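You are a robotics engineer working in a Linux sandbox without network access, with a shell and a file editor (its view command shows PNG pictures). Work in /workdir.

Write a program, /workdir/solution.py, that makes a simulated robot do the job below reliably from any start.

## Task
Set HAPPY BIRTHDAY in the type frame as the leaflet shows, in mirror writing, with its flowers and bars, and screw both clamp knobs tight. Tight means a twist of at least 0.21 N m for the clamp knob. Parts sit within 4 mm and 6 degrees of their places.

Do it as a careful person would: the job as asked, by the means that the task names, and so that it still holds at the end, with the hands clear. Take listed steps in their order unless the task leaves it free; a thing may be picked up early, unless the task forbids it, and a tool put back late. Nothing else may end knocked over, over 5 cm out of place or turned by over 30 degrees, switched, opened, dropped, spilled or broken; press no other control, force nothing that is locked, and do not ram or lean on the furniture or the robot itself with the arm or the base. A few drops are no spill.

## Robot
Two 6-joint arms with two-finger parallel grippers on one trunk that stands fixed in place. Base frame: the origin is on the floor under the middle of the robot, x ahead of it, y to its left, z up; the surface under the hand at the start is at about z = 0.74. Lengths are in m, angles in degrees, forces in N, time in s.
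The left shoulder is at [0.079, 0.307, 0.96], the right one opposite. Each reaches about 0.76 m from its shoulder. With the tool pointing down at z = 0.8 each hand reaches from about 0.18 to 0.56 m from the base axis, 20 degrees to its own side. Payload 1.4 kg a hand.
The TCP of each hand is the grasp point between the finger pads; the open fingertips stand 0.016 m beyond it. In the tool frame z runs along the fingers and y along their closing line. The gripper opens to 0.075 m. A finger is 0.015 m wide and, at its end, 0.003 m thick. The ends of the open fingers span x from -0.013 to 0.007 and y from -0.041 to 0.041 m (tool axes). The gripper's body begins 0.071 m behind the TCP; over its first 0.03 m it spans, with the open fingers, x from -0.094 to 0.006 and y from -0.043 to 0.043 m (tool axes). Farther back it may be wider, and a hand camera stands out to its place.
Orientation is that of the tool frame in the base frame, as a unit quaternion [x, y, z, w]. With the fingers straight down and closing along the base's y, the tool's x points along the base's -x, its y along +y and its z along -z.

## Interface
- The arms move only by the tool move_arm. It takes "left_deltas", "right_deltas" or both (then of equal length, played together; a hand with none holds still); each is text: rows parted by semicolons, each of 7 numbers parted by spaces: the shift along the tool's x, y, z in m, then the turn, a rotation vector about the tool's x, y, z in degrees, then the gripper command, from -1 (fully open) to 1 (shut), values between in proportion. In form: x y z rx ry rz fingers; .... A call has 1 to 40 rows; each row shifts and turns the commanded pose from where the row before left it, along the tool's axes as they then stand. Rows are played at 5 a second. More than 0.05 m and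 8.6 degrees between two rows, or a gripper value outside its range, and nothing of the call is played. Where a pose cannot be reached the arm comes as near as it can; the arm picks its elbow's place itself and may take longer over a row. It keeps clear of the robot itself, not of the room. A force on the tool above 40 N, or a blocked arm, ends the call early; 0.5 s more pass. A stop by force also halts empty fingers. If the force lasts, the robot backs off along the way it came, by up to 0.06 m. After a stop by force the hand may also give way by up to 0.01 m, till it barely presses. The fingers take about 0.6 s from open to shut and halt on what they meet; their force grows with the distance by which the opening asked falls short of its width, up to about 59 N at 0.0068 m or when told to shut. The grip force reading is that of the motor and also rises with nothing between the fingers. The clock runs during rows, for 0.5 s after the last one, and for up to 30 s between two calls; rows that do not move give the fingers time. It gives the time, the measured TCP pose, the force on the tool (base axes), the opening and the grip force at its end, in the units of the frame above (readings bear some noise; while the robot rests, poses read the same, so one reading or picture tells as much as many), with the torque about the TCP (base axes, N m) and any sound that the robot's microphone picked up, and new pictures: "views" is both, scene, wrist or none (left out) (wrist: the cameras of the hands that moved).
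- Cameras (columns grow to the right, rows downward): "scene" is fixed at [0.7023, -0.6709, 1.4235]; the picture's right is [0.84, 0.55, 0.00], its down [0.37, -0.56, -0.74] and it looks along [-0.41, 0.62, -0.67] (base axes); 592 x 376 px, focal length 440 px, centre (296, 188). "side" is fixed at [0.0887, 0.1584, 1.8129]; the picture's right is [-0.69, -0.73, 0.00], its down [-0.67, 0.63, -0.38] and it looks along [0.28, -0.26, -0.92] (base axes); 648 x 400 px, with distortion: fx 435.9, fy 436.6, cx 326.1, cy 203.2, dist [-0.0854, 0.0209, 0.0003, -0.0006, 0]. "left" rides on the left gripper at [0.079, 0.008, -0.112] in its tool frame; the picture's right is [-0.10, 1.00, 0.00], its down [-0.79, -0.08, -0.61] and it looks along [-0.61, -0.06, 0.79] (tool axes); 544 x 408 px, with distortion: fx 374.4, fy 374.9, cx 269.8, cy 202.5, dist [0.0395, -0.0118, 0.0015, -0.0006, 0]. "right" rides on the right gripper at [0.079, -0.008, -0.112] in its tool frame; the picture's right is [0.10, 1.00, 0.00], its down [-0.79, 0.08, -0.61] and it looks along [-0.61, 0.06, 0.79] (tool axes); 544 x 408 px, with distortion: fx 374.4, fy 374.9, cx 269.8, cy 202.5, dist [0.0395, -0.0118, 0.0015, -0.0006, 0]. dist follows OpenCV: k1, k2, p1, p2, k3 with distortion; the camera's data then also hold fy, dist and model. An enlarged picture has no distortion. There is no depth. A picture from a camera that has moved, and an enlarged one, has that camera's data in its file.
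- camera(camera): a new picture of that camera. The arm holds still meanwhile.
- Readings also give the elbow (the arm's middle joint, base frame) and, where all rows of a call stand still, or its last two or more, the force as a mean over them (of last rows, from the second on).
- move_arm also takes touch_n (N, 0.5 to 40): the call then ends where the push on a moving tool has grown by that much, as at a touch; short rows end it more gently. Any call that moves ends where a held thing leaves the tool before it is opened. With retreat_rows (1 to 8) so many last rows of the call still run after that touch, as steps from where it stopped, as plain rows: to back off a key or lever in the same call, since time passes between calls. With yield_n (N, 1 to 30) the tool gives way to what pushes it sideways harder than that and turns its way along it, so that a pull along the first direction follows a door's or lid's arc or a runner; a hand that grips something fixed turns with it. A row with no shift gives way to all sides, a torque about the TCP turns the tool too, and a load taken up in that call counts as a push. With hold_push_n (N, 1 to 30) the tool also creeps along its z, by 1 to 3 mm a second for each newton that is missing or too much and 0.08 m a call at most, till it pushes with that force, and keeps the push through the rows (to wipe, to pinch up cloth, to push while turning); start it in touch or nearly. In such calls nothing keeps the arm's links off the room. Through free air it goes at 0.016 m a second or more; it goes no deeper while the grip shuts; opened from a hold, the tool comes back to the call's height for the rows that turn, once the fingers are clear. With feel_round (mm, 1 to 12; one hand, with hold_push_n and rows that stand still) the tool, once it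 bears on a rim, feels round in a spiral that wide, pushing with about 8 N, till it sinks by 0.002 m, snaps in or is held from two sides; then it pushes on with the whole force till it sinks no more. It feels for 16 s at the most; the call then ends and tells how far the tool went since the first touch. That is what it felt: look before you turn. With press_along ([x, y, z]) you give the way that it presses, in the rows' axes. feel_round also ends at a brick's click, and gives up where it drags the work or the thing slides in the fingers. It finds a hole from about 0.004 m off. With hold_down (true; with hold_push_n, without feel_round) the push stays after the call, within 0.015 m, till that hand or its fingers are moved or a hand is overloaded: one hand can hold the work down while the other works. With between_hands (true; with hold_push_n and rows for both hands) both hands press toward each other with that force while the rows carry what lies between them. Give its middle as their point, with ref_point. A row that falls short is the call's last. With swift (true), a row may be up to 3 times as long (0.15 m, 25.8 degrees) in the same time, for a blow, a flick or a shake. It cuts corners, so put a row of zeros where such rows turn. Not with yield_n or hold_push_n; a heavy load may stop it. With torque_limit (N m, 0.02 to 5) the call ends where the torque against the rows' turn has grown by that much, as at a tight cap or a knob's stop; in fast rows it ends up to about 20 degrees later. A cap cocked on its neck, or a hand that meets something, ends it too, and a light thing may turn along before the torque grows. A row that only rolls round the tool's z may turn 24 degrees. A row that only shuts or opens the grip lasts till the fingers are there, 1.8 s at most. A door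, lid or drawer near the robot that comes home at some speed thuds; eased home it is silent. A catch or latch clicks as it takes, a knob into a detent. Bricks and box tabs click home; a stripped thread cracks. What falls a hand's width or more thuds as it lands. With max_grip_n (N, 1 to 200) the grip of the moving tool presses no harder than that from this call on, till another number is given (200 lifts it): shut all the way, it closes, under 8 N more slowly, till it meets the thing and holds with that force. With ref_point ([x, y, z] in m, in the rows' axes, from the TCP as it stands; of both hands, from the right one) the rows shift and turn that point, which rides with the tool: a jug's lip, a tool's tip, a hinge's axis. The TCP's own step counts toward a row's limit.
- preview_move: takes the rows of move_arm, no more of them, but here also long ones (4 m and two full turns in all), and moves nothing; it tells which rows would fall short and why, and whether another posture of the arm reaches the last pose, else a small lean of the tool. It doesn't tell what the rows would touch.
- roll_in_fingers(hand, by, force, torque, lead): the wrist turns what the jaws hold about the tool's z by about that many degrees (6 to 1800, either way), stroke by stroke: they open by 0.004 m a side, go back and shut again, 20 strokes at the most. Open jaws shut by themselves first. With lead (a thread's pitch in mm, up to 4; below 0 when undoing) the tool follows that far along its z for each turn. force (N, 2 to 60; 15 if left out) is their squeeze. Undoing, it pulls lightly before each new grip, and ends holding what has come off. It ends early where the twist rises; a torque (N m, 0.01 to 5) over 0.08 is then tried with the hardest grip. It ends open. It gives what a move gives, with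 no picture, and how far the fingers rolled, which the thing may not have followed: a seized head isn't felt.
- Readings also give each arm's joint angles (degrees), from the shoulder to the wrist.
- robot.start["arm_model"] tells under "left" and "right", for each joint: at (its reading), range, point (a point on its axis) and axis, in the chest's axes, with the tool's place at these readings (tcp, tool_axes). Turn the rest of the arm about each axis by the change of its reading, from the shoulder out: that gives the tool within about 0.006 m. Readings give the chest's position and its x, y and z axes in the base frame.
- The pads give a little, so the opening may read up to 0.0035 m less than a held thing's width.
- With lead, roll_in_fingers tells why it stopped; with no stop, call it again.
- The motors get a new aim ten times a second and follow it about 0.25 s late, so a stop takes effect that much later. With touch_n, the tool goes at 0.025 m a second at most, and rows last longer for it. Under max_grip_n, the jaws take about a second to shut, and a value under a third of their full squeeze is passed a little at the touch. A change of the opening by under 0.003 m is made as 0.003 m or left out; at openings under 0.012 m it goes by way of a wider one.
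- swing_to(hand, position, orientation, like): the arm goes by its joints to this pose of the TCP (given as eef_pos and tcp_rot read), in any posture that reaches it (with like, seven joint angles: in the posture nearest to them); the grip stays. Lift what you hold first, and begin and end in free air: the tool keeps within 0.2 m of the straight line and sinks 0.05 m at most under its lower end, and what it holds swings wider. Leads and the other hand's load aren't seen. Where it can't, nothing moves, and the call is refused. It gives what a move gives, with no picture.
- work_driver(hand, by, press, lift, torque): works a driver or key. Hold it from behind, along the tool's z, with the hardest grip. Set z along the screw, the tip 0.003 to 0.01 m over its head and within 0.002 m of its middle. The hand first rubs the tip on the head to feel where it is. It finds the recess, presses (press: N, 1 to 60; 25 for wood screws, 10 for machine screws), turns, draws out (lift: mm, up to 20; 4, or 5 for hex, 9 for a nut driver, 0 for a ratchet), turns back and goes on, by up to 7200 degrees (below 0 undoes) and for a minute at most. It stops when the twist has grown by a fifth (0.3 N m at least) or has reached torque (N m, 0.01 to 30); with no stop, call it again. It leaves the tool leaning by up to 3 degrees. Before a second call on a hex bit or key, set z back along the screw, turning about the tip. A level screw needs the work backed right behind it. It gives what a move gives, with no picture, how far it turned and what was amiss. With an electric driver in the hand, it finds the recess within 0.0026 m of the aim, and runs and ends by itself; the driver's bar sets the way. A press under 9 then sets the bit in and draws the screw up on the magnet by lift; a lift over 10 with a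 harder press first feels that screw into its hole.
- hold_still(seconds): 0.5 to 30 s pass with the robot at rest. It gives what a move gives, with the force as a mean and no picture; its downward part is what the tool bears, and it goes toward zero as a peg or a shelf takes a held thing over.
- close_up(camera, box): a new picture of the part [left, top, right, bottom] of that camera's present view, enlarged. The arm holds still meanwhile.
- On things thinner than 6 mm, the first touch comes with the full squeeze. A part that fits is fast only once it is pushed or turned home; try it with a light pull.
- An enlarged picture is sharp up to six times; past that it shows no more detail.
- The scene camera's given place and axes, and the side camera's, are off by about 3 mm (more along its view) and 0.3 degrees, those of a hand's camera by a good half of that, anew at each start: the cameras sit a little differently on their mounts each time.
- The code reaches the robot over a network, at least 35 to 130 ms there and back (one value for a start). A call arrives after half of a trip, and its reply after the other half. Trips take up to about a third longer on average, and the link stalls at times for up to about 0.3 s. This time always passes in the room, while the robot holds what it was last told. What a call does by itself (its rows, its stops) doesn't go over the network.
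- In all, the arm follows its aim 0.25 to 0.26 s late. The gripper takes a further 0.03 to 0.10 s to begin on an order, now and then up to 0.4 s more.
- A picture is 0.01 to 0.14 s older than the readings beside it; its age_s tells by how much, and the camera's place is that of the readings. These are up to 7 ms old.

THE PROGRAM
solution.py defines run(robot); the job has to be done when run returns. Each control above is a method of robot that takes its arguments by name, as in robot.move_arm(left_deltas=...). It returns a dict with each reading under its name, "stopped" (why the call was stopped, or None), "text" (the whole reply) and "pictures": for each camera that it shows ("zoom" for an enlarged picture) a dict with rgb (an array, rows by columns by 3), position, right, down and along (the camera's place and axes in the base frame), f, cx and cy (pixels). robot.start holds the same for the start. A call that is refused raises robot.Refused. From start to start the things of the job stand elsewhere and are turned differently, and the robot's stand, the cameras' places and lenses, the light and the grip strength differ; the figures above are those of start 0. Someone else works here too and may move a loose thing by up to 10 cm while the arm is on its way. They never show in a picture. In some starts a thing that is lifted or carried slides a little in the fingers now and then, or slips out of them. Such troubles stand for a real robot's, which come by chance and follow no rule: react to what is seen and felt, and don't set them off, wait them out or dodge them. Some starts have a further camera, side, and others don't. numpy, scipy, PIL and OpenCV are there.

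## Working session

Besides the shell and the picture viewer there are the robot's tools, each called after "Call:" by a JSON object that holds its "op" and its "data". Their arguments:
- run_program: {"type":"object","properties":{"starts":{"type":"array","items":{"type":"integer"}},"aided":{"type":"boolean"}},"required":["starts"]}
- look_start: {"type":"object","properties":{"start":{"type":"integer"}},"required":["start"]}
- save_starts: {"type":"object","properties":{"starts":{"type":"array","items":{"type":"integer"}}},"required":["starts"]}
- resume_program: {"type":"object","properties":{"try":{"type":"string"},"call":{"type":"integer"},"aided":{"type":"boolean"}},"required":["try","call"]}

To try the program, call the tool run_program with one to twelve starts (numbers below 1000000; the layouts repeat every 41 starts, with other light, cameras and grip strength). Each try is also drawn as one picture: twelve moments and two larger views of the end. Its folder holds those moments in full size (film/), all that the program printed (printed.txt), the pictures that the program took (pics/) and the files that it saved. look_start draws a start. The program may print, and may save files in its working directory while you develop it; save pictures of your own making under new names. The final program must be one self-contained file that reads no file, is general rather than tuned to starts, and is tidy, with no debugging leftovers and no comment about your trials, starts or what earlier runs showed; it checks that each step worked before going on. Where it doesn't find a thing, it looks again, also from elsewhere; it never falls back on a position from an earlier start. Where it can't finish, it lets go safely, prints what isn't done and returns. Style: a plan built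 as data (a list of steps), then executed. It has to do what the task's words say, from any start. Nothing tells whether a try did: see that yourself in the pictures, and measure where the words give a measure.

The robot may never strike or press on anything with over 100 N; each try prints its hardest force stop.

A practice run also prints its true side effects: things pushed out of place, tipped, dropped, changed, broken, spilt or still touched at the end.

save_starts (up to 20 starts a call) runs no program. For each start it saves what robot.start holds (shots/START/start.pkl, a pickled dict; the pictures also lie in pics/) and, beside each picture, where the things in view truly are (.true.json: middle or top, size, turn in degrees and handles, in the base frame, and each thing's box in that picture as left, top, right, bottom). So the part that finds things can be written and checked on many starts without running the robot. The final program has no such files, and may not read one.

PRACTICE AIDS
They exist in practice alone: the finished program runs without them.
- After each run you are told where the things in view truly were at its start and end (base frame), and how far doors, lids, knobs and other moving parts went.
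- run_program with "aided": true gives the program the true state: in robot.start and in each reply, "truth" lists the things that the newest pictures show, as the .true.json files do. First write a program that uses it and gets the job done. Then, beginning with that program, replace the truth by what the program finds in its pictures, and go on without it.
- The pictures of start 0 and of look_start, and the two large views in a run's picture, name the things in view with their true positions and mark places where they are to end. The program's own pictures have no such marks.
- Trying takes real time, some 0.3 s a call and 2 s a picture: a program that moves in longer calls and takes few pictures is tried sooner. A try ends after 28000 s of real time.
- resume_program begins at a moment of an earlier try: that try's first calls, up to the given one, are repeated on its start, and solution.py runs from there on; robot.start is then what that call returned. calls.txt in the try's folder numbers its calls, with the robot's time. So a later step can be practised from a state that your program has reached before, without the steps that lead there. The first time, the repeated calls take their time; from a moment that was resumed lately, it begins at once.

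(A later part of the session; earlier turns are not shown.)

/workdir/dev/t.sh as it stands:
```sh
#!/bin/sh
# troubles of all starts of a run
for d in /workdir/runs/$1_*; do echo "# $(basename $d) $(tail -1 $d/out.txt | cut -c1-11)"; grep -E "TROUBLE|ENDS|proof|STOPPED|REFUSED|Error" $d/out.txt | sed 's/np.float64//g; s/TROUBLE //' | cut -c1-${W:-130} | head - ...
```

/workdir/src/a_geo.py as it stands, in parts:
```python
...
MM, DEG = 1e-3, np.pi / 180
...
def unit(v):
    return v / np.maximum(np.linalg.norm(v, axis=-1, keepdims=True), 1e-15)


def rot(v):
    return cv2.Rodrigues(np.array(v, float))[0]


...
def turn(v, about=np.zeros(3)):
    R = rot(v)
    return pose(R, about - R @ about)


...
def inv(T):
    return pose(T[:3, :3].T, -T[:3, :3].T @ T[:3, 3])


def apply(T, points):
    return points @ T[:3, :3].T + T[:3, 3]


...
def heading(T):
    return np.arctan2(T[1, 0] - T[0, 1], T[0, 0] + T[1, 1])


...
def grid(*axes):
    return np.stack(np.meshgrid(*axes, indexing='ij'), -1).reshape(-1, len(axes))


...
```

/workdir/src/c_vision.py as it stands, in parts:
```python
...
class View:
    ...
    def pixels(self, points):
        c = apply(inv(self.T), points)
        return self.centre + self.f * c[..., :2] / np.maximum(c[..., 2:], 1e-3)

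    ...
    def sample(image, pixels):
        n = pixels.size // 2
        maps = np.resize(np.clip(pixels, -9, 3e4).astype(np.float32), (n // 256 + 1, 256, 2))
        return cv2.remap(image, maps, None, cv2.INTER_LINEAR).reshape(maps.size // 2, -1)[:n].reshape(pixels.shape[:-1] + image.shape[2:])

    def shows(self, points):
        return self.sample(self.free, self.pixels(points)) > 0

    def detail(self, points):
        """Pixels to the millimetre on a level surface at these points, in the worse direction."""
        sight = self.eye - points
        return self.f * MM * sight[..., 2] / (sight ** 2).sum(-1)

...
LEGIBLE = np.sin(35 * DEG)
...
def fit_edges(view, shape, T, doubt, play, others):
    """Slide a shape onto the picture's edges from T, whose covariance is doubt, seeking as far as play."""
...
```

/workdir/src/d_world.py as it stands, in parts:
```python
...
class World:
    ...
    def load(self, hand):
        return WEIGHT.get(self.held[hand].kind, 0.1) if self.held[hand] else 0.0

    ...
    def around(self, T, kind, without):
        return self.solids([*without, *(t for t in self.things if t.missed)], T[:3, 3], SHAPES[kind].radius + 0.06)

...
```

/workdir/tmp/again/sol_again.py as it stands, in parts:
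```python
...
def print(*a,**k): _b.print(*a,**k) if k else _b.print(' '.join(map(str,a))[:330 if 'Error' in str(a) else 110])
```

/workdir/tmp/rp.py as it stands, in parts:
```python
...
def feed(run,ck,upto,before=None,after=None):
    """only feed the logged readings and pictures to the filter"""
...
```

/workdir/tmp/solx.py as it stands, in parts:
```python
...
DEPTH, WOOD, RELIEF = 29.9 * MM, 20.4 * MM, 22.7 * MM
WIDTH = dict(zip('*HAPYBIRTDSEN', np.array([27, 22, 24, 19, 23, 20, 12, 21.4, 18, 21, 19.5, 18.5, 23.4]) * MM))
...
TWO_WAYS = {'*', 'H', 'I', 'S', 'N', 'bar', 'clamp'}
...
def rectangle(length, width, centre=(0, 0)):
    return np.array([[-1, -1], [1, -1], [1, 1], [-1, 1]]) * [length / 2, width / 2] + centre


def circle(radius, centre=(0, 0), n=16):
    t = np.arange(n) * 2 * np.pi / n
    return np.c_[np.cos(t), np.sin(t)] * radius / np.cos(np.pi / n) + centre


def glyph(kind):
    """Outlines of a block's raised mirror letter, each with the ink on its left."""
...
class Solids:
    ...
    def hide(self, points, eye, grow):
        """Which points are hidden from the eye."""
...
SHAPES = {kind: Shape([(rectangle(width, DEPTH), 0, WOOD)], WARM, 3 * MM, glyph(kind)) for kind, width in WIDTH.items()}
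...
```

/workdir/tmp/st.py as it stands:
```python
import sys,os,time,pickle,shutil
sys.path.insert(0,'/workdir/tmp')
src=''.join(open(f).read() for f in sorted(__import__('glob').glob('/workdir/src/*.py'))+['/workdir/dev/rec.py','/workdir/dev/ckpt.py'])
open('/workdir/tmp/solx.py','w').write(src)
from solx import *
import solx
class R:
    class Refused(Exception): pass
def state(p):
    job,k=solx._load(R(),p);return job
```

Call:
{"op": "run_program", "data": {"starts": [58,51,45,53,42,44,48,49]}}

```text
start 58: the program ran to its end; ended at 1516 s after 810 calls; force stops 0; side effects: none; picture: runs/040_start58/film.png
truly, at the start (base frame, m): flower type block middle [0.497, -0.182, 0.752], turned 149.0 degrees; letter h type block middle [0.66, -0.229, 0.752], turned -159.0 degrees; letter a type block middle [0.413, 0.241, 0.752], turned -21.0 degrees; letter p type block middle [0.349, 0.002, 0.752], turned 69.0 degrees; letter p type block middle [0.351, -0.194, 0.752], turned 50.0 degrees; letter y type block middle [0.327, 0.374, 0.752], turned -117.0 degrees; flower type block middle [0.333, 0.202, 0.752], turned -38.0 degrees; letter b type block middle [0.394, 0.071, 0.752], turned 145.0 degrees; letter i type block middle [0.484, -0.318, 0.752], turned -171.0 degrees; letter r type block middle [0.659, 0.121, 0.752], turned -16.0 degrees; letter t type block middle [0.415, -0.246, 0.752], turned -118.0 degrees; letter h type block middle [0.574, 0.219, 0.752], turned -110.0 degrees; letter d type block middle [0.656, -0.093, 0.752], turned -34.0 degrees; letter a type block middle [0.364, 0.307, 0.752], turned 86.0 degrees; letter y type block middle [0.439, -0.148, 0.752], turned -165.0 degrees; spacing bar middle [0.481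, 0.461, 0.747], turned 65.0 degrees
truly, at the end (base frame, m): flower type block middle [0.558, 0.117, 0.758], turned 90.0 degrees; letter h type block middle [0.51, 0.051, 0.758], turned -90.0 degrees; letter a type block middle [0.558, 0.029, 0.758], turned -90.0 degrees; letter p type block middle [0.558, 0.051, 0.758], turned -90.0 degrees; letter p type block middle [0.558, 0.07, 0.758], turned -90.0 degrees; letter y type block middle [0.558, 0.091, 0.758], turned -90.0 degrees; flower type block middle [0.558, -0.018, 0.758], turned -90.0 degrees; letter b type block middle [0.51, -0.022, 0.758], turned -90.0 degrees; letter i type block middle [0.51, -0.006, 0.758], turned -90.0 degrees; letter r type block middle [0.51, 0.011, 0.758], turned -90.0 degrees; letter t type block middle [0.51, 0.031, 0.758], turned -90.0 degrees; letter h type block middle [0.558, 0.006, 0.758], turned 90.0 degrees; letter d type block middle [0.51, 0.072, 0.758], turned -90.0 degrees; letter a type block middle [0.51, 0.095, 0.758], turned -90.0 degrees; letter y type block middle [0.51, 0.118, 0.758], turned -90.0 degrees; spacing bar middle [0.534, 0.05, 0.753], turned -90.0 degrees
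The type is set and both knobs are tight.
1306 s

start 51: the program ran to its end; ended at 2098 s after 1120 calls; force stops 0; side effects: none; picture: runs/040_start51/film.png
truly, at the start (base frame, m): flower type block middle [0.381, -0.015, 0.752], turned -29.0 degrees; letter h type block middle [0.531, -0.376, 0.752], turned -72.0 degrees; letter a type block middle [0.582, 0.427, 0.752], turned 142.0 degrees; letter p type block middle [0.457, 0.213, 0.752], turned -172.0 degrees; letter p type block middle [0.433, -0.324, 0.752], turned 164.0 degrees; letter y type block middle [0.649, 0.389, 0.752], turned 166.0 degrees; flower type block middle [0.404, 0.066, 0.752], turned -125.0 degrees; letter b type block middle [0.486, 0.398, 0.752], turned 119.0 degrees; letter i type block middle [0.454, -0.111, 0.752], turned 42.0 degrees; letter r type block middle [0.719, -0.014, 0.752], turned 161.0 degrees; letter t type block middle [0.515, -0.23, 0.752], turned 161.0 degrees; letter h type block middle [0.534, 0.234, 0.752], turned -175.0 degrees; letter d type block middle [0.464, -0.395, 0.752], turned 122.0 degrees; letter a type block middle [0.452, 0.344, 0.752], turned -94.0 degrees; letter y type block middle [0.446, -0.266, 0.752], turned -114.0 degrees; spacing bar middle [0.614, 0.22, 0.747], turned -82.0 degrees
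truly, at the end (base frame, m): flower type block middle [0.608, 0.067, 0.758], turned -90.0 degrees; letter h type block middle [0.608, -0.043, 0.758], turned 90.0 degrees; letter a type block middle [0.56, 0.045, 0.758], turned -90.0 degrees; letter p type block middle [0.608, 0.021, 0.758], turned -90.0 degrees; letter p type block middle [0.608, 0.002, 0.758], turned -90.0 degrees; letter y type block middle [0.56, 0.068, 0.758], turned -90.0 degrees; flower type block middle [0.608, -0.068, 0.758], turned -90.0 degrees; letter b type block middle [0.56, -0.072, 0.758], turned 90.0 degrees; letter i type block middle [0.56, -0.056, 0.758], turned 90.0 degrees; letter r type block middle [0.56, -0.039, 0.758], turned -90.0 degrees; letter t type block middle [0.56, -0.019, 0.758], turned -90.0 degrees; letter h type block middle [0.56, 0.001, 0.758], turned 90.0 degrees; letter d type block middle [0.56, 0.022, 0.758], turned -90.0 degrees; letter a type block middle [0.608, -0.02, 0.758], turned -90.0 degrees; letter y type block middle [0.608, 0.042, 0.758], turned -90.0 degrees; spacing bar middle [0.584, -0.001, 0.753], turned -90.0 degrees
The type is set and both knobs are tight.
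1847 s

start 45: the program ran to its end; ended at 1868 s after 1033 calls; force stops 0; side effects: none; picture: runs/040_start45/film.png
truly, at the start (base frame, m): flower type block middle [0.441, -0.021, 0.752], turned -163.0 degrees; letter h type block middle [0.463, -0.363, 0.752], turned -78.0 degrees; letter a type block middle [0.545, 0.4, 0.752], turned 53.0 degrees; letter p type block middle [0.427, 0.145, 0.752], turned -14.0 degrees; letter p type block middle [0.44, -0.45, 0.752], turned 70.0 degrees; letter y type block middle [0.706, -0.012, 0.752], turned -177.0 degrees; flower type block middle [0.565, 0.324, 0.752], turned -157.0 degrees; letter b type block middle [0.545, 0.179, 0.752], turned -103.0 degrees; letter i type block middle [0.397, -0.064, 0.752], turned 169.0 degrees; letter r type block middle [0.708, 0.068, 0.752], turned -163.0 degrees; letter t type block middle [0.433, -0.28, 0.752], turned 61.0 degrees; letter h type block middle [0.383, 0.377, 0.752], turned 40.0 degrees; letter d type block middle [0.49, -0.294, 0.752], turned -20.0 degrees; letter a type block middle [0.412, 0.215, 0.752], turned 134.0 degrees; letter y type block middle [0.427, -0.142, 0.752], turned 80.0 degrees; spacing bar middle [0.632, 0.201, 0.747], turned -94.0 degrees
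truly, at the end (base frame, m): flower type block middle [0.608, -0.118, 0.758], turned -90.0 degrees; letter h type block middle [0.608, -0.094, 0.758], turned 90.0 degrees; letter a type block middle [0.608, -0.071, 0.758], turned -90.0 degrees; letter p type block middle [0.608, -0.03, 0.758], turned -90.0 degrees; letter p type block middle [0.608, -0.049, 0.758], turned -90.0 degrees; letter y type block middle [0.608, -0.009, 0.758], turned -90.0 degrees; flower type block middle [0.608, 0.016, 0.758], turned 90.0 degrees; letter b type block middle [0.56, -0.122, 0.758], turned -90.0 degrees; letter i type block middle [0.56, -0.106, 0.758], turned -90.0 degrees; letter r type block middle [0.56, -0.089, 0.758], turned -90.0 degrees; letter t type block middle [0.56, -0.069, 0.758], turned -90.0 degrees; letter h type block middle [0.56, -0.049, 0.758], turned -90.0 degrees; letter d type block middle [0.56, -0.028, 0.758], turned -90.0 degrees; letter a type block middle [0.56, -0.005, 0.758], turned -90.0 degrees; letter y type block middle [0.56, 0.02, 0.758], turned -90.0 degrees; spacing bar middle [0.584, -0.051, 0.753], turned -90.0 degrees
The type is set and both knobs are tight.
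1595 s

start 53: the program ran to its end; ended at 1756 s after 945 calls; force stops 0; side effects: none; picture: runs/040_start53/film.png
truly, at the start (base frame, m): flower type block middle [0.298, -0.29, 0.752], turned 49.0 degrees; letter h type block middle [0.505, -0.138, 0.752], turned -65.0 degrees; letter a type block middle [0.709, 0.298, 0.752], turned 61.0 degrees; letter p type block middle [0.567, 0.089, 0.752], turned -60.0 degrees; letter p type block middle [0.239, 0.059, 0.752], turned -114.0 degrees; letter y type block middle [0.511, 0.213, 0.752], turned -121.0 degrees; flower type block middle [0.271, 0.005, 0.752], turned -162.0 degrees; letter b type block middle [0.338, 0.471, 0.752], turned -43.0 degrees; letter i type block middle [0.286, -0.058, 0.752], turned -177.0 degrees; letter r type block middle [0.316, 0.238, 0.752], turned -75.0 degrees; letter t type block middle [0.286, -0.202, 0.752], turned 109.0 degrees; letter h type block middle [0.478, 0.28, 0.752], turned 126.0 degrees; letter d type block middle [0.565, -0.022, 0.752], turned 135.0 degrees; letter a type block middle [0.433, 0.439, 0.752], turned -45.0 degrees; letter y type block middle [0.395, 0.187, 0.752], turned 84.0 degrees; spacing bar middle [0.564, 0.213, 0.747], turned -88.0 degrees
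truly, at the end (base frame, m): flower type block middle [0.458, 0.117, 0.758], turned 90.0 degrees; letter h type block middle [0.41, 0.051, 0.758], turned 90.0 degrees; letter a type block middle [0.41, 0.095, 0.758], turned -90.0 degrees; letter p type block middle [0.458, 0.07, 0.758], turned -90.0 degrees; letter p type block middle [0.458, 0.051, 0.758], turned -90.0 degrees; letter y type block middle [0.41, 0.119, 0.758], turned -90.0 degrees; flower type block middle [0.458, -0.018, 0.758], turned -90.0 degrees; letter b type block middle [0.41, -0.022, 0.758], turned -90.0 degrees; letter i type block middle [0.41, -0.006, 0.758], turned 90.0 degrees; letter r type block middle [0.41, 0.011, 0.758], turned -90.0 degrees; letter t type block middle [0.41, 0.031, 0.758], turned -90.0 degrees; letter h type block middle [0.458, 0.006, 0.758], turned 90.0 degrees; letter d type block middle [0.41, 0.072, 0.758], turned -90.0 degrees; letter a type block middle [0.458, 0.029, 0.758], turned -90.0 degrees; letter y type block middle [0.458, 0.091, 0.758], turned -90.0 degrees; spacing bar middle [0.434, 0.05, 0.753], turned -90.0 degrees
The type is set and both knobs are tight.
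1520 s

start 42: the program ran to its end; ended at 1344 s after 715 calls; force stops 0; side effects: none; picture: runs/040_start42/film.png
truly, at the start (base frame, m): flower type block middle [0.323, -0.155, 0.752], turned 144.0 degrees; letter h type block middle [0.319, -0.25, 0.752], turned 56.0 degrees; letter a type block middle [0.249, 0.402, 0.752], turned 66.0 degrees; letter p type block middle [0.49, -0.232, 0.752], turned -72.0 degrees; letter p type block middle [0.271, 0.031, 0.752], turned -172.0 degrees; letter y type block middle [0.484, 0.357, 0.752], turned -42.0 degrees; flower type block middle [0.29, 0.173, 0.752], turned -7.0 degrees; letter b type block middle [0.317, 0.332, 0.752], turned 125.0 degrees; letter i type block middle [0.349, -0.055, 0.752], turned -172.0 degrees; letter r type block middle [0.242, 0.527, 0.752], turned -114.0 degrees; letter t type block middle [0.288, 0.092, 0.752], turned -17.0 degrees; letter h type block middle [0.241, 0.106, 0.752], turned 80.0 degrees; letter d type block middle [0.251, -0.259, 0.752], turned -66.0 degrees; letter a type block middle [0.302, 0.274, 0.752], turned -131.0 degrees; letter y type block middle [0.485, -0.133, 0.752], turned -29.0 degrees; spacing bar middle [0.561, 0.253, 0.747], turned 90.0 degrees
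truly, at the end (base frame, m): flower type block middle [0.458, 0.166, 0.758], turned 90.0 degrees; letter h type block middle [0.41, 0.101, 0.758], turned 90.0 degrees; letter a type block middle [0.458, 0.08, 0.758], turned -90.0 degrees; letter p type block middle [0.458, 0.12, 0.758], turned -90.0 degrees; letter p type block middle [0.458, 0.101, 0.758], turned -90.0 degrees; letter y type block middle [0.458, 0.141, 0.758], turned -90.0 degrees; flower type block middle [0.458, 0.032, 0.758], turned -90.0 degrees; letter b type block middle [0.41, 0.028, 0.758], turned -90.0 degrees; letter i type block middle [0.41, 0.044, 0.758], turned 90.0 degrees; letter r type block middle [0.41, 0.061, 0.758], turned -90.0 degrees; letter t type block middle [0.41, 0.081, 0.758], turned -90.0 degrees; letter h type block middle [0.458, 0.057, 0.758], turned 90.0 degrees; letter d type block middle [0.41, 0.122, 0.758], turned -90.0 degrees; letter a type block middle [0.41, 0.145, 0.758], turned -90.0 degrees; letter y type block middle [0.41, 0.169, 0.758], turned -90.0 degrees; spacing bar middle [0.434, 0.1, 0.753], turned -90.0 degrees
The type is set and both knobs are tight.
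1178 s

start 44: the program ran to its end; ended at 1419 s after 780 calls; force stops 0; side effects: none; picture: runs/040_start44/film.png
truly, at the start (base frame, m): flower type block middle [0.607, -0.024, 0.752], turned -151.0 degrees; letter h type block middle [0.476, -0.17, 0.752], turned 64.0 degrees; letter a type block middle [0.592, 0.03, 0.752], turned 91.0 degrees; letter p type block middle [0.671, -0.305, 0.752], turned 92.0 degrees; letter p type block middle [0.291, 0.18, 0.752], turned -69.0 degrees; letter y type block middle [0.319, 0.251, 0.752], turned -96.0 degrees; flower type block middle [0.509, 0.377, 0.752], turned 114.0 degrees; letter b type block middle [0.401, 0.151, 0.752], turned 175.0 degrees; letter i type block middle [0.489, -0.344, 0.752], turned 36.0 degrees; letter r type block middle [0.479, 0.222, 0.752], turned -70.0 degrees; letter t type block middle [0.479, -0.259, 0.752], turned 106.0 degrees; letter h type block middle [0.379, 0.285, 0.752], turned -165.0 degrees; letter d type block middle [0.602, -0.373, 0.752], turned -158.0 degrees; letter a type block middle [0.357, -0.121, 0.752], turned 132.0 degrees; letter y type block middle [0.324, -0.264, 0.752], turned 54.0 degrees; spacing bar middle [0.555, 0.227, 0.747], turned -89.0 degrees
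truly, at the end (base frame, m): flower type block middle [0.508, 0.067, 0.758], turned -90.0 degrees; letter h type block middle [0.46, 0.001, 0.758], turned 90.0 degrees; letter a type block middle [0.46, 0.045, 0.758], turned -90.0 degrees; letter p type block middle [0.508, 0.02, 0.758], turned -90.0 degrees; letter p type block middle [0.508, 0.001, 0.758], turned -90.0 degrees; letter y type block middle [0.508, 0.041, 0.758], turned -90.0 degrees; flower type block middle [0.508, -0.068, 0.758], turned 90.0 degrees; letter b type block middle [0.46, -0.072, 0.758], turned -90.0 degrees; letter i type block middle [0.46, -0.056, 0.758], turned 90.0 degrees; letter r type block middle [0.46, -0.039, 0.758], turned -90.0 degrees; letter t type block middle [0.46, -0.019, 0.758], turned -90.0 degrees; letter h type block middle [0.508, -0.044, 0.758], turned 90.0 degrees; letter d type block middle [0.46, 0.022, 0.758], turned -90.0 degrees; letter a type block middle [0.508, -0.021, 0.758], turned -90.0 degrees; letter y type block middle [0.46, 0.069, 0.758], turned -90.0 degrees; spacing bar middle [0.532, 0.0, 0.753], turned -90.0 degrees
The type is set and both knobs are tight.
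1208 s

start 48: the program ran to its end; ended at 1390 s after 759 calls; force stops 0; side effects: none; picture: runs/040_start48/film.png
truly, at the start (base frame, m): flower type block middle [0.454, -0.123, 0.752], turned -152.0 degrees; letter h type block middle [0.314, 0.044, 0.752], turned -80.0 degrees; letter a type block middle [0.306, 0.121, 0.752], turned 81.0 degrees; letter p type block middle [0.588, -0.284, 0.752], turned 88.0 degrees; letter p type block middle [0.328, -0.087, 0.752], turned -99.0 degrees; letter y type block middle [0.272, 0.378, 0.752], turned -108.0 degrees; flower type block middle [0.644, 0.328, 0.752], turned 28.0 degrees; letter b type block middle [0.387, 0.242, 0.752], turned -171.0 degrees; letter i type block middle [0.262, -0.137, 0.752], turned 65.0 degrees; letter r type block middle [0.327, 0.263, 0.752], turned 155.0 degrees; letter t type block middle [0.306, -0.253, 0.752], turned 6.0 degrees; letter h type block middle [0.337, 0.194, 0.752], turned -14.0 degrees; letter d type block middle [0.335, -0.039, 0.752], turned -83.0 degrees; letter a type block middle [0.56, 0.27, 0.752], turned -104.0 degrees; letter y type block middle [0.322, -0.174, 0.752], turned 62.0 degrees; spacing bar middle [0.615, 0.403, 0.747], turned 172.0 degrees
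truly, at the end (base frame, m): flower type block middle [0.508, -0.018, 0.758], turned -90.0 degrees; letter h type block middle [0.508, 0.007, 0.758], turned -90.0 degrees; letter a type block middle [0.508, 0.03, 0.758], turned -90.0 degrees; letter p type block middle [0.508, 0.07, 0.758], turned -90.0 degrees; letter p type block middle [0.508, 0.051, 0.758], turned -90.0 degrees; letter y type block middle [0.508, 0.091, 0.758], turned -90.0 degrees; flower type block middle [0.508, 0.117, 0.758], turned -90.0 degrees; letter b type block middle [0.46, -0.022, 0.758], turned -90.0 degrees; letter i type block middle [0.46, -0.006, 0.758], turned 90.0 degrees; letter r type block middle [0.46, 0.011, 0.758], turned -90.0 degrees; letter t type block middle [0.46, 0.031, 0.758], turned -90.0 degrees; letter h type block middle [0.46, 0.051, 0.758], turned -90.0 degrees; letter d type block middle [0.46, 0.072, 0.758], turned -90.0 degrees; letter a type block middle [0.46, 0.095, 0.758], turned -90.0 degrees; letter y type block middle [0.46, 0.118, 0.758], turned -90.0 degrees; spacing bar middle [0.532, 0.05, 0.753], turned 90.0 degrees
The type is set and both knobs are tight.
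1188 s

start 49: the program ran to its end; ended at 1374 s after 725 calls; force stops 0; side effects: none; picture: runs/040_start49/film.png
truly, at the start (base frame, m): flower type block middle [0.545, -0.05, 0.752], turned 136.0 degrees; letter h type block middle [0.208, -0.048, 0.752], turned -34.0 degrees; letter a type block middle [0.257, 0.387, 0.752], turned -160.0 degrees; letter p type block middle [0.558, 0.126, 0.752], turned 22.0 degrees; letter p type block middle [0.36, -0.185, 0.752], turned 152.0 degrees; letter y type block middle [0.333, 0.267, 0.752], turned -103.0 degrees; flower type block middle [0.357, 0.37, 0.752], turned -29.0 degrees; letter b type block middle [0.273, 0.283, 0.752], turned -67.0 degrees; letter i type block middle [0.25, 0.177, 0.752], turned 42.0 degrees; letter r type block middle [0.565, 0.006, 0.752], turned -175.0 degrees; letter t type block middle [0.363, -0.09, 0.752], turned -74.0 degrees; letter h type block middle [0.224, 0.263, 0.752], turned -94.0 degrees; letter d type block middle [0.584, -0.257, 0.752], turned -146.0 degrees; letter a type block middle [0.239, 0.338, 0.752], turned -85.0 degrees; letter y type block middle [0.414, -0.253, 0.752], turned -161.0 degrees; spacing bar middle [0.473, 0.344, 0.747], turned -76.0 degrees
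truly, at the end (base frame, m): flower type block middle [0.458, 0.166, 0.758], turned 90.0 degrees; letter h type block middle [0.458, 0.057, 0.758], turned -90.0 degrees; letter a type block middle [0.41, 0.145, 0.758], turned -90.0 degrees; letter p type block middle [0.458, 0.101, 0.758], turned -90.0 degrees; letter p type block middle [0.458, 0.12, 0.758], turned -90.0 degrees; letter y type block middle [0.458, 0.141, 0.758], turned -90.0 degrees; flower type block middle [0.458, 0.032, 0.758], turned -90.0 degrees; letter b type block middle [0.41, 0.028, 0.758], turned -90.0 degrees; letter i type block middle [0.41, 0.044, 0.758], turned -90.0 degrees; letter r type block middle [0.41, 0.061, 0.758], turned -90.0 degrees; letter t type block middle [0.41, 0.081, 0.758], turned -90.0 degrees; letter h type block middle [0.41, 0.101, 0.758], turned 90.0 degrees; letter d type block middle [0.41, 0.122, 0.758], turned -90.0 degrees; letter a type block middle [0.458, 0.08, 0.758], turned -90.0 degrees; letter y type block middle [0.41, 0.17, 0.758], turned -90.0 degrees; spacing bar middle [0.482, 0.1, 0.753], turned -90.0 degrees
The type is set and both knobs are tight.
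1197 s
```

```bash
cd /workdir; N=14 W=170 sh dev/t.sh 040
```

```text
# 040_start42  712  1337 
 712  1337 proof [] []
# 040_start44  777  1410 
 777  1410 proof [('*', (0.1), (1.6), (-0.1)), ('clamp', (-1.8), (-0.5), (0.3))] []
# 040_start45 1030  1859 
   0     0 ENDS bar [ 0.044 -0.    -0.001] 0.5909090909090909 0.9545454545454546 1.0 0.0 39 42
1030  1859 proof [('Y', (-0.3), (2.1), (0.1))] []
# 040_start48  756  1383 
 756  1383 proof [('*', (-0.3), (1.6), (-0.1))] []
# 040_start49  722  1364 
 703  1319 proof [('Y', (-0.2), (2.0), (0.1)), ('I', (-0.1), (9.4), (-0.0))] ['I']
 703  1319 check the forme the I is not in its place 
 707  1328 proof [('Y', (0.0), (2.0), (-0.0)), ('I', (-0.3), (9.4), (0.2))] []
 707  1328 check the forme the I is not in its place 
 718  1358 proof [('Y', (-0.0), (2.1), (-0.2)), ('I', (-0.4), (9.4), (0.2))] ['I']
 718  1358 check the forme the I is not in its place 
 722  1364 proof [('Y', (-0.4), (2.1), (-0.0))] []
# 040_start51 1117  2089 
 170   347 lay spacing bar 1 the bar is not where it was 
 702  1255 STOPPED move_arm stopped in row 7 (right hand): the held thing left the tool; the commanded pose is now the measured one
 702  1255 start knob 1 on its stud the knob slipped from the fingers 
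1117  2089 proof [] []
# 040_start53  942  1747 
   0     0 ENDS bar [ 0.018  0.001 -0.001] 0.88 0.890625 0.75 0.25 44 57
 942  1747 proof [] []
# 040_start58  807  1509 
  68   172 lay spacing bar 1 the bar is not where it was 
 807  1509 proof [] []
```

```bash
cd /workdir; grep -n -E "move B|set B|bring in|lay down" runs/040_start51/out.txt | cut -c1-220; python - <<'EOF'
import sys; sys.path.insert(0,'/workdir/tmp')
from st import *
import glob
for p in sorted(glob.glob('/workdir/runs/040_start51/s*.pkl'))[1:16]:
    j=state(p)
    print(p[-8:], [(t.T[:2,3].round(3), round(heading(t.T)/DEG), round(float(t.merit),2)) for t in j.world.things if t.kind=='B'])
EOF
```

```text
12:  39   101 bring in R [ 0.733 -0.016] None (np.float64(-15.4), 'right', array([ 0.736, -0.017,  0.771]), array([-0.039, -0.014,  0.   ]), array([ 0.89 ,  0.044, -0.454]), array([-0.165,  0.959, -0.231]))
15:  49   125 bring in R [ 0.697 -0.025] (np.float64(16.2), 'right', array([ 0.777,  0.013, -0.63 ]), 8.1) (np.float64(-4.2), 'right', array([ 0.701, -0.018,  0.771]), array([-0.007, -0.041,  0.   ]), array([ 0.517,  0.6
19:  59   147 bring in R [ 0.685 -0.046] (np.float64(9.3), 'right', array([ 0.704,  0.141, -0.696]), 3.8) (np.float64(-0.4), 'right', array([ 0.687, -0.04 ,  0.771]), array([-0.   , -0.042,  0.   ]), array([ 0.417,  0.78
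23:  69   165 bring in R [ 0.686 -0.058] (np.float64(9.7), 'right', array([ 0.705,  0.143, -0.695]), 5.1) (np.float64(-0.1), 'right', array([ 0.688, -0.051,  0.77 ]), array([-0.   , -0.042,  0.   ]), array([ 0.43 ,  0.78
27:  80   188 bring in R [ 0.686 -0.073] (np.float64(8.1), 'right', array([ 0.716,  0.07 , -0.695]), 5.1) (np.float64(1.2), 'right', array([ 0.69 , -0.068,  0.769]), array([-0.   , -0.042,  0.   ]), array([ 0.588,  0.699
31:  91   212 bring in R [ 0.686 -0.085] (np.float64(9.6), 'right', array([ 0.582,  0.448, -0.679]), 3.5) (np.float64(2.7), 'right', array([ 0.689, -0.077,  0.77 ]), array([-0.   , -0.028,  0.   ]), array([ 0.432,  0.719
34:  98   226 bring in R [ 0.686 -0.102] (np.float64(7.0), 'right', array([ 0.746,  0.177, -0.642]), 3.3) None
39: 107   240 lay down R 1.7 [ 0.575 -0.175] [ 0. -0.  1.] [0.   0.2  0.98]
46: 116   253 bring in bar [0.629 0.219] (np.float64(4.8), 'left', array([ 0.189, -0.098, -0.977]), 0.7) None
51: 126   272 lay down bar 4.7 [ 0.425 -0.075] [0. 0. 1.] [-0.2   0.    0.98]
58: 136   286 bring in bar [0.786 0.287] (np.float64(9.0), 'left', array([ 0.699, -0.315, -0.642]), 3.8) (np.float64(-13.2), 'left', array([0.79 , 0.289, 0.766]), array([-0.041, -0.007,  0.   ]), array([ 0.843,  0.29 , -
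61: 145   304 bring in bar [0.746 0.282] (np.float64(4.1), 'left', array([ 0.66 , -0.29 , -0.693]), 3.5) None
66: 155   320 lay down bar 1.1 [0.45 0.15] [-0. -0.  1.] [-0. -0.  1.]
240: 425   803 == set B of BIRTHDAY
242: 430   810 move B left cost 6.3 direct [0.5   0.397] [-13.519   0.     23.799] [ 0.643  0.    -0.766] 0.0479
431: 720  1296 lay down knob 26.4 [ 0.444 -0.115] [ 0. -1. -0.] [-0.   -0.98 -0.21]
448: 744  1345 lay down knob 1.5 [ 0.425 -0.1  ] [-0.  0.  1.] [-0.    0.21  0.98]
0020.pkl []
0039.pkl [(array([0.501, 0.399]), 118, 1.0)]
0165.pkl [(array([0.502, 0.398]), 118, 1.0)]
0195.pkl [(array([0.502, 0.398]), 118, 1.0)]
0220.pkl [(array([0.502, 0.398]), 118, 1.0)]
0242.pkl [(array([0.502, 0.398]), 118, 1.0)]
0267.pkl [(array([0.5  , 0.398]), -61, 0.61)]
0291.pkl [(array([0.5  , 0.397]), -61, 0.61)]
0334.pkl [(array([0.5  , 0.397]), -61, 0.61)]
0359.pkl [(array([0.5  , 0.397]), -61, 0.61)]
0384.pkl [(array([0.5  , 0.397]), -61, 0.61)]
0414.pkl [(array([0.5  , 0.397]), -61, 0.61)]
0425.pkl [(array([0.5  , 0.397]), -61, 0.61)]
0455.pkl [(array([ 0.571, -0.072]), -89, 1.0)]
0479.pkl [(array([ 0.571, -0.072]), -89, 1.0)]
```

```bash
cd /workdir/tmp; cat > q6.py <<'EOF'
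from rp import *
import sys, io, contextlib
rows = []
def after(job, n, arm, seen):
    w, view = job.world, arm.view
    for t in [t for t in w.things if t.kind in WIDTH and (t in seen or t.kind == 'B') and not t.placed and (len(sys.argv) < 5 or t.kind == sys.argv[4])]:
        others = w.around(t.T, t.kind, [t]); res = []
        for kind in WIDTH:
            for q in range(4):
                if kind in TWO_WAYS and q > 1 or (q % 2 and kind != '*'): continue
                f = fit_edges(view, SHAPES[kind], t.T @ turn(q * np.pi / 2 * Z), np.diag(np.r_[1 * MM, 1 * MM, .5 * MM, .5 * DEG, .5 * DEG, 2 * DEG] ** 2), 2 * MM, others)
                if f: res.append((f.share, f.telling, kind, q, f.shown))
        own = [r for r in res if r[2] == t.kind and r[3] == 0]
        alt = max([r for r in res if not (r[2] == t.kind and r[3] == 0)], key=lambda r: r[0] + r[1], default=None)
        if own and alt: rows.append((n, t.kind, t in seen, round(heading(t.T) / DEG), view.detail(t.middle), own[0][4], own[0][0], own[0][1], alt[2], alt[3], alt[0], alt[1]))
with contextlib.redirect_stdout(io.StringIO()):
    feed(sys.argv[1], int(sys.argv[2]), int(sys.argv[3]), None, after)
for r in rows:
    if len(sys.argv) > 4 or r[6] + r[7] - r[10] - r[11] < 0.3: print('%d %s %s %d det %.2f shown %.2f own %.2f %.2f alt %s%d %.2f %.2f' % r)
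print(len(rows))
EOF
python q6.py 040_start51 242 252 B; python q6.py 040_start51 425 436 B;  python q6.py 040_start51 20 39; python q6.py 040_start49 $(ls ../runs/040_start49/s*.pkl | sed -n 2p | sed 's/.*s0*//; s/.pkl//') 40
```

```text
247 B False 118 det 2.21 shown 0.18 own 0.88 0.30 alt P0 0.82 0.30
249 B True -61 det 2.37 shown 1.00 own 0.53 0.53 alt B2 0.60 0.84
2
430 B True -62 det 1.01 shown 1.00 own 0.74 0.74 alt B2 0.79 1.00
432 B True -62 det 1.15 shown 1.00 own 0.88 0.00 alt H0 0.95 0.00
434 B True -62 det 0.81 shown 1.00 own 0.86 0.00 alt E0 0.89 0.00
3
25 E True -92 det 1.10 shown 0.87 own 0.76 0.97 alt B0 0.79 0.82
27 S True 84 det 1.40 shown 0.37 own 0.88 0.15 alt B2 0.83 0.15
27 E True -93 det 1.37 shown 0.66 own 0.88 0.88 alt D0 0.78 0.78
29 B True 117 det 1.22 shown 1.00 own 0.83 1.00 alt E0 0.79 0.79
32 R True 161 det 0.74 shown 1.00 own 0.87 0.87 alt P0 0.77 0.85
34 H True -73 det 1.40 shown 1.00 own 0.68 0.68 alt N0 0.69 0.69
36 H True -73 det 1.39 shown 1.00 own 0.75 0.75 alt N0 0.64 0.64
21
13 B True -68 det 1.04 shown 1.00 own 0.89 0.89 alt E0 0.82 0.82
16 R True -176 det 0.76 shown 1.00 own 0.89 0.89 alt P0 0.82 0.82
19 B True -68 det 1.02 shown 1.00 own 0.87 0.87 alt D0 0.74 0.74
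19 A True -161 det 0.89 shown 0.33 own 0.81 0.10 alt T2 0.78 0.15
19 * True 150 det 1.06 shown 0.26 own 0.82 0.05 alt A0 0.90 0.05
24 P True 22 det 0.41 shown 1.00 own 0.99 0.00 alt P2 0.99 0.00
24 N True 83 det 1.09 shown 0.93 own 0.77 0.77 alt H0 0.68 0.68
24 R True -176 det 0.52 shown 0.36 own 0.85 0.55 alt H0 0.82 0.55
30 D True -146 det 1.06 shown 1.00 own 0.90 1.00 alt B0 0.84 0.84
35 Y True -104 det 0.91 shown 0.50 own 0.90 0.45 alt A2 0.92 0.45
35 S True -96 det 1.24 shown 0.53 own 0.76 0.65 alt B0 0.74 0.70
40 S True -96 det 1.22 shown 0.92 own 0.79 0.79 alt B0 0.67 0.67
34
```

```bash
cd /workdir/tmp; cat > q7.py <<'EOF'
from rp import *
import sys, io, contextlib, glob, pickle
data = []
def after(job, n, arm, seen):
    w, view = job.world, arm.view
    for t in [t for t in w.things if t.kind in WIDTH and (t in seen or t.kind == 'B') and not t.placed]:
        sight = unit(view.eye - t.middle)
        if sight[2] < LEGIBLE or view.detail(t.middle) < 0.5: continue
        pts = apply(t.T, grid(np.arange(-40, 41) * 0.5 * MM, np.arange(-40, 41) * 0.5 * MM, [RELIEF]))
        ok = view.shows(pts) & ~w.around(t.T, t.kind, [t]).hide(pts, view.eye, 1 * MM)
        if ok.mean() < 0.6: continue
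        data.append(dict(run=run, n=n, kind=t.kind, seen=t in seen, eye=apply(inv(t.T), view.eye), detail=view.detail(t.middle), ok=ok.reshape(81, 81), colour=view.sample(view.colour, view.pixels(pts)).reshape(81, 81, 3)))
for run in sorted(os.listdir('/workdir/runs')):
    if run[:3] in ('040', '031'):
        cks = [int(p[-8:-4]) for p in sorted(glob.glob('/workdir/runs/' + run + '/s*.pkl'))]
        with contextlib.redirect_stdout(io.StringIO()):
            feed(run, cks[1], cks[2], None, after)
            for a in cks[4:-8]: feed(run, a, a + 5, None, after)
run = '040_start51'
with contextlib.redirect_stdout(io.StringIO()): feed(run, 242, 252, None, after)
pickle.dump(data, open('/workdir/tmp/letters.pkl', 'wb')); print(len(data))
EOF
time python q7.py 2>&1 | tail -3
```

```text
718
real	3m13.856s
user	4m1.027s
sys	0m9.752s
```

```bash
cd /workdir/tmp; cat > q8.py <<'EOF'
from st import *
import pickle
data = pickle.load(open('letters.pkl', 'rb'))
# mean picture of each letter with the model's outline
ims = []
for kind in WIDTH:
    ds = [d for d in data if d['kind'] == kind and d['detail'] > 1 and d['ok'].mean() > .97 and unit(d['eye'])[2] > .85 and not (kind == 'B' and d['run'] == '040_start51')]
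    m = np.mean([d['colour'] / np.percentile(d['colour'], 90) for d in ds], 0)
    im = cv2.resize(np.clip(m * 230, 0, 255).astype(np.uint8).transpose(1, 0, 2)[::-1], None, fx=4, fy=4, interpolation=cv2.INTER_CUBIC)
    for loop in glyph(kind) + [rectangle(WIDTH[kind], DEPTH)]:
        cv2.polylines(im, [np.rint(((loop * [1, -1] / (0.5 * MM) + 40.5) * 4 - .5) * 16).astype(np.int32)], True, (0, 255, 0), 1, cv2.LINE_AA, 4)
    cv2.putText(im, str(len(ds)), (5, 20), 0, .6, (255, 255, 0)); ims.append(im)
ims += [ims[0] * 0] * 2
cv2.imwrite('a.png', np.vstack([np.hstack(ims[k:k + 5]) for k in (0, 5, 10)])[..., ::-1])
EOF
python q8.py
```

```text
(no output)
```

View /workdir/tmp/a.png

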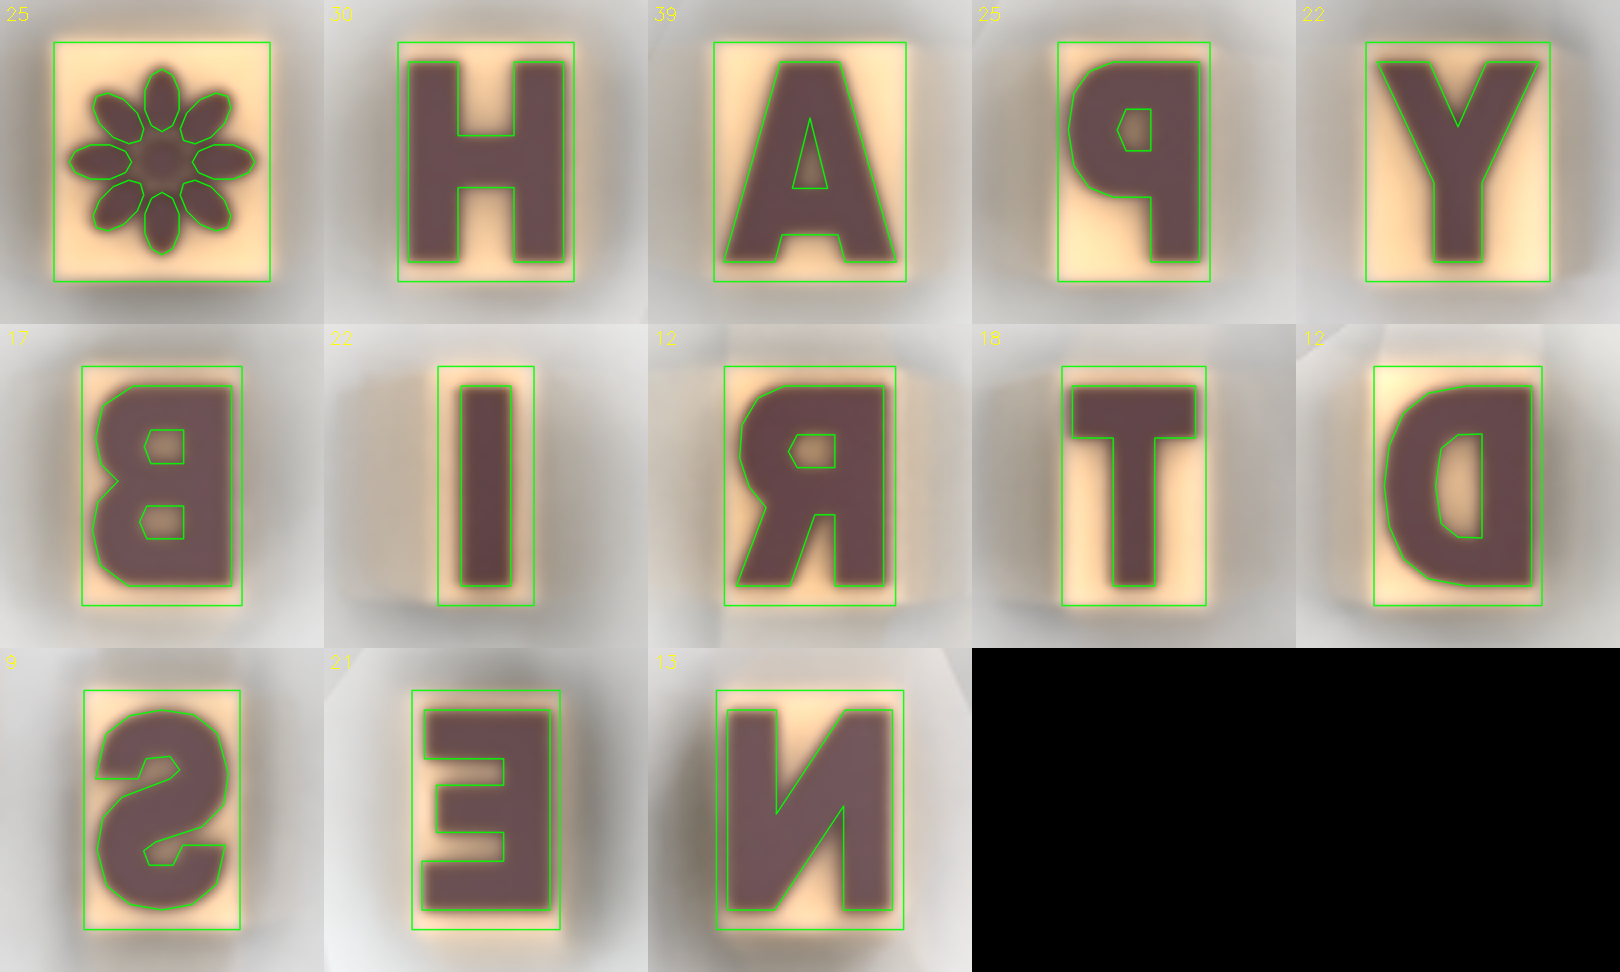

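```bash
cd /workdir/tmp; cat > q9.py <<'EOF'
from st import *
import pickle, collections
data = pickle.load(open('letters.pkl', 'rb'))
HYP = [(k, q) for k in WIDTH for q in ((0, 1) if k == '*' else (0,) if k in TWO_WAYS else (0, 2))]
G = {k: glyph(k) for k in WIDTH}
def draw(groups, blur):
    im = np.zeros((73 * 2, 73 * 2), np.float32)
    for loops in groups: cv2.fillPoly(im, [np.rint((p[:, ::-1] / (0.25 * MM) + 72.5) * 4).astype(np.int32) for p in loops], 1, shift=2)
    return cv2.GaussianBlur(cv2.resize(im, (73, 73), interpolation=cv2.INTER_AREA), (0, 0), blur)
def scores(d, mode):
    shade = np.log(d['colour'][..., 1] + 0.1) if 'log' in mode else d['colour'][..., 1].copy()
    slant = d['eye'][:2] / (d['eye'][2] - WOOD) * (RELIEF - WOOD); out = []
    blur = np.hypot(0.5, 1.6 / d['detail'])
    for k, q in HYP:
        R = rot(q * np.pi / 2 * Z)[:2, :2]
        extra = [[circle(3.6 * MM)]] * (k == '*')
        ink = draw([[p @ R.T + t * slant for p in g] for g in [G[k]] + extra for t in ((0, .33, .66, 1) if 'side' in mode else (0.4,))], blur)
        top = draw([[rectangle(WIDTH[k], DEPTH) @ R.T + slant]], 0.1) > 0.9
        if 'common' in mode: top = draw([[rectangle(WIDTH[d['kind']], DEPTH) + slant]], 0.1) > 0.9
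        out.append(cv2.matchTemplate(shade, -ink, cv2.TM_CCOEFF_NORMED, mask=top.astype(np.uint8)).max())
    return np.array(out)
good = [d for d in data if d['ok'][10:-10, 6:-6].mean() > 0.98 and d['seen']]
print(len(good))
for mode in ('log', 'log side', 'side', 'log side common'):
    rows = []
    for d in good:
        s = scores(d, mode); flipped = d['kind'] == 'B' and d['run'] == '040_start51' and d['n'] >= 249
        i = HYP.index((d['kind'], 2 * flipped)); alt = [j for j in range(len(HYP)) if j != i and (d['kind'] != '*' or HYP[j][0] != '*')]; j = max(alt, key=lambda j: s[j])
        rows.append((s[i] - s[j], s[i], d['kind'], HYP[j], d['run'], d['n'], d['detail'], unit(d['eye'])[2]))
    rows.sort(); m = np.array([r[0] for r in rows])
    print(mode, 'margin pct', np.percentile(m, [0, 1, 5, 20, 50]).round(3), 'own', np.percentile([r[1] for r in rows], [0, 1, 5, 50]).round(2))
    print('   ', {k: np.percentile([r[0] for r in rows if r[2] == k], [0, 50]).round(2).tolist() for k in WIDTH})
    for r in rows[:5] + [r for r in rows if r[2] == 'B' and r[4] == '040_start51' and r[5] >= 249]: print('    %.3f %.2f %s %s %s %d det %.2f el %.2f' % r)
EOF
time python q9.py
```

```text
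598
log margin pct [-0.031  0.002  0.04   0.092  0.15 ] own [0.67 0.74 0.82 0.94]
    {'*': [0.21, 0.28], 'H': [0.01, 0.09], 'A': [0.09, 0.17], 'P': [0.1, 0.22], 'Y': [0.03, 0.13], 'B': [-0.03, 0.05], 'I': [0.16, 0.25], 'R': [0.02, 0.13], 'T': [0.04, 0.15], 'D': [-0.03, 0.14], 'S': [0.04, 0.11], 'E': [0.01, 0.17], 'N': [0.03, 0.09]}
    -0.031 0.94 B ('B', 2) 040_start58 25 det 0.55 el 0.67
    -0.031 0.79 D ('B', 0) 040_start49 370 det 1.47 el 0.69
    -0.027 0.85 B ('B', 0) 040_start51 249 det 2.37 el 0.73
    -0.018 0.83 D ('B', 0) 040_start44 407 det 1.38 el 0.66
    -0.013 0.87 B ('B', 2) 031_start17 364 det 1.55 el 0.76
    -0.027 0.85 B ('B', 0) 040_start51 249 det 2.37 el 0.73
    0.066 0.96 B ('B', 0) 040_start51 430 det 1.01 el 0.94
log side margin pct [-0.035  0.02   0.055  0.1    0.145] own [0.74 0.82 0.88 0.96]
    {'*': [0.2, 0.29], 'H': [0.02, 0.11], 'A': [0.04, 0.14], 'P': [0.15, 0.24], 'Y': [0.07, 0.12], 'B': [-0.04, 0.06], 'I': [0.13, 0.22], 'R': [0.06, 0.14], 'T': [0.11, 0.17], 'D': [0.02, 0.14], 'S': [0.09, 0.15], 'E': [0.06, 0.17], 'N': [0.02, 0.09]}
    -0.035 0.93 B ('B', 2) 040_start58 25 det 0.55 el 0.67
    -0.023 0.86 B ('S', 0) 040_start58 165 det 1.20 el 0.74
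    -0.009 0.94 B ('S', 0) 040_start44 37 det 0.66 el 0.71
    0.005 0.86 B ('S', 0) 031_start18 29 det 1.03 el 0.97
    0.019 0.91 B ('B', 2) 040_start48 273 det 1.74 el 0.85
    0.036 0.93 B ('B', 0) 040_start51 249 det 2.37 el 0.73
    0.055 0.96 B ('S', 0) 040_start51 430 det 1.01 el 0.94
side margin pct [-0.039  0.01   0.05   0.094  0.141] own [0.79 0.83 0.87 0.95]
    {'*': [0.17, 0.28], 'H': [-0.01, 0.09], 'A': [0.07, 0.15], 'P': [0.12, 0.25], 'Y': [0.06, 0.12], 'B': [-0.04, 0.06], 'I': [0.13, 0.24], 'R': [0.05, 0.12], 'T': [0.09, 0.17], 'D': [0.0, 0.12], 'S': [0.03, 0.13], 'E': [0.09, 0.17], 'N': [0.02, 0.1]}
    -0.039 0.94 B ('B', 2) 040_start58 25 det 0.55 el 0.67
    -0.013 0.86 B ('S', 0) 040_start58 165 det 1.20 el 0.74
    -0.006 0.85 H ('N', 0) 040_start58 118 det 1.44 el 0.68
    -0.003 0.84 H ('N', 0) 040_start42 97 det 1.61 el 0.77
    0.001 0.89 D ('B', 0) 040_start49 370 det 1.47 el 0.69
    0.047 0.92 B ('B', 0) 040_start51 249 det 2.37 el 0.73
    0.071 0.96 B ('B', 0) 040_start51 430 det 1.01 el 0.94
log side common margin pct [-0.035  0.013  0.053  0.096  0.138] own [0.74 0.82 0.88 0.96]
    {'*': [0.16, 0.25], 'H': [0.01, 0.1], 'A': [0.04, 0.13], 'P': [0.15, 0.26], 'Y': [0.06, 0.11], 'B': [-0.04, 0.06], 'I': [0.11, 0.16], 'R': [0.06, 0.13], 'T': [0.09, 0.15], 'D': [0.02, 0.13], 'S': [0.09, 0.15], 'E': [0.07, 0.19], 'N': [0.0, 0.1]}
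    -0.035 0.93 B ('B', 2) 040_start58 25 det 0.55 el 0.67
    -0.021 0.86 B ('S', 0) 040_start58 165 det 1.20 el 0.74
    -0.011 0.94 B ('S', 0) 040_start44 37 det 0.66 el 0.71
    -0.001 0.86 B ('S', 0) 031_start18 29 det 1.03 el 0.97
    0.001 0.86 N ('H', 0) 031_start12 402 det 1.60 el 0.85
    0.036 0.93 B ('B', 0) 040_start51 249 det 2.37 el 0.73
    0.052 0.96 B ('S', 0) 040_start51 430 det 1.01 el 0.94
real	2m7.974s
user	2m5.501s
sys	0m0.097s
```

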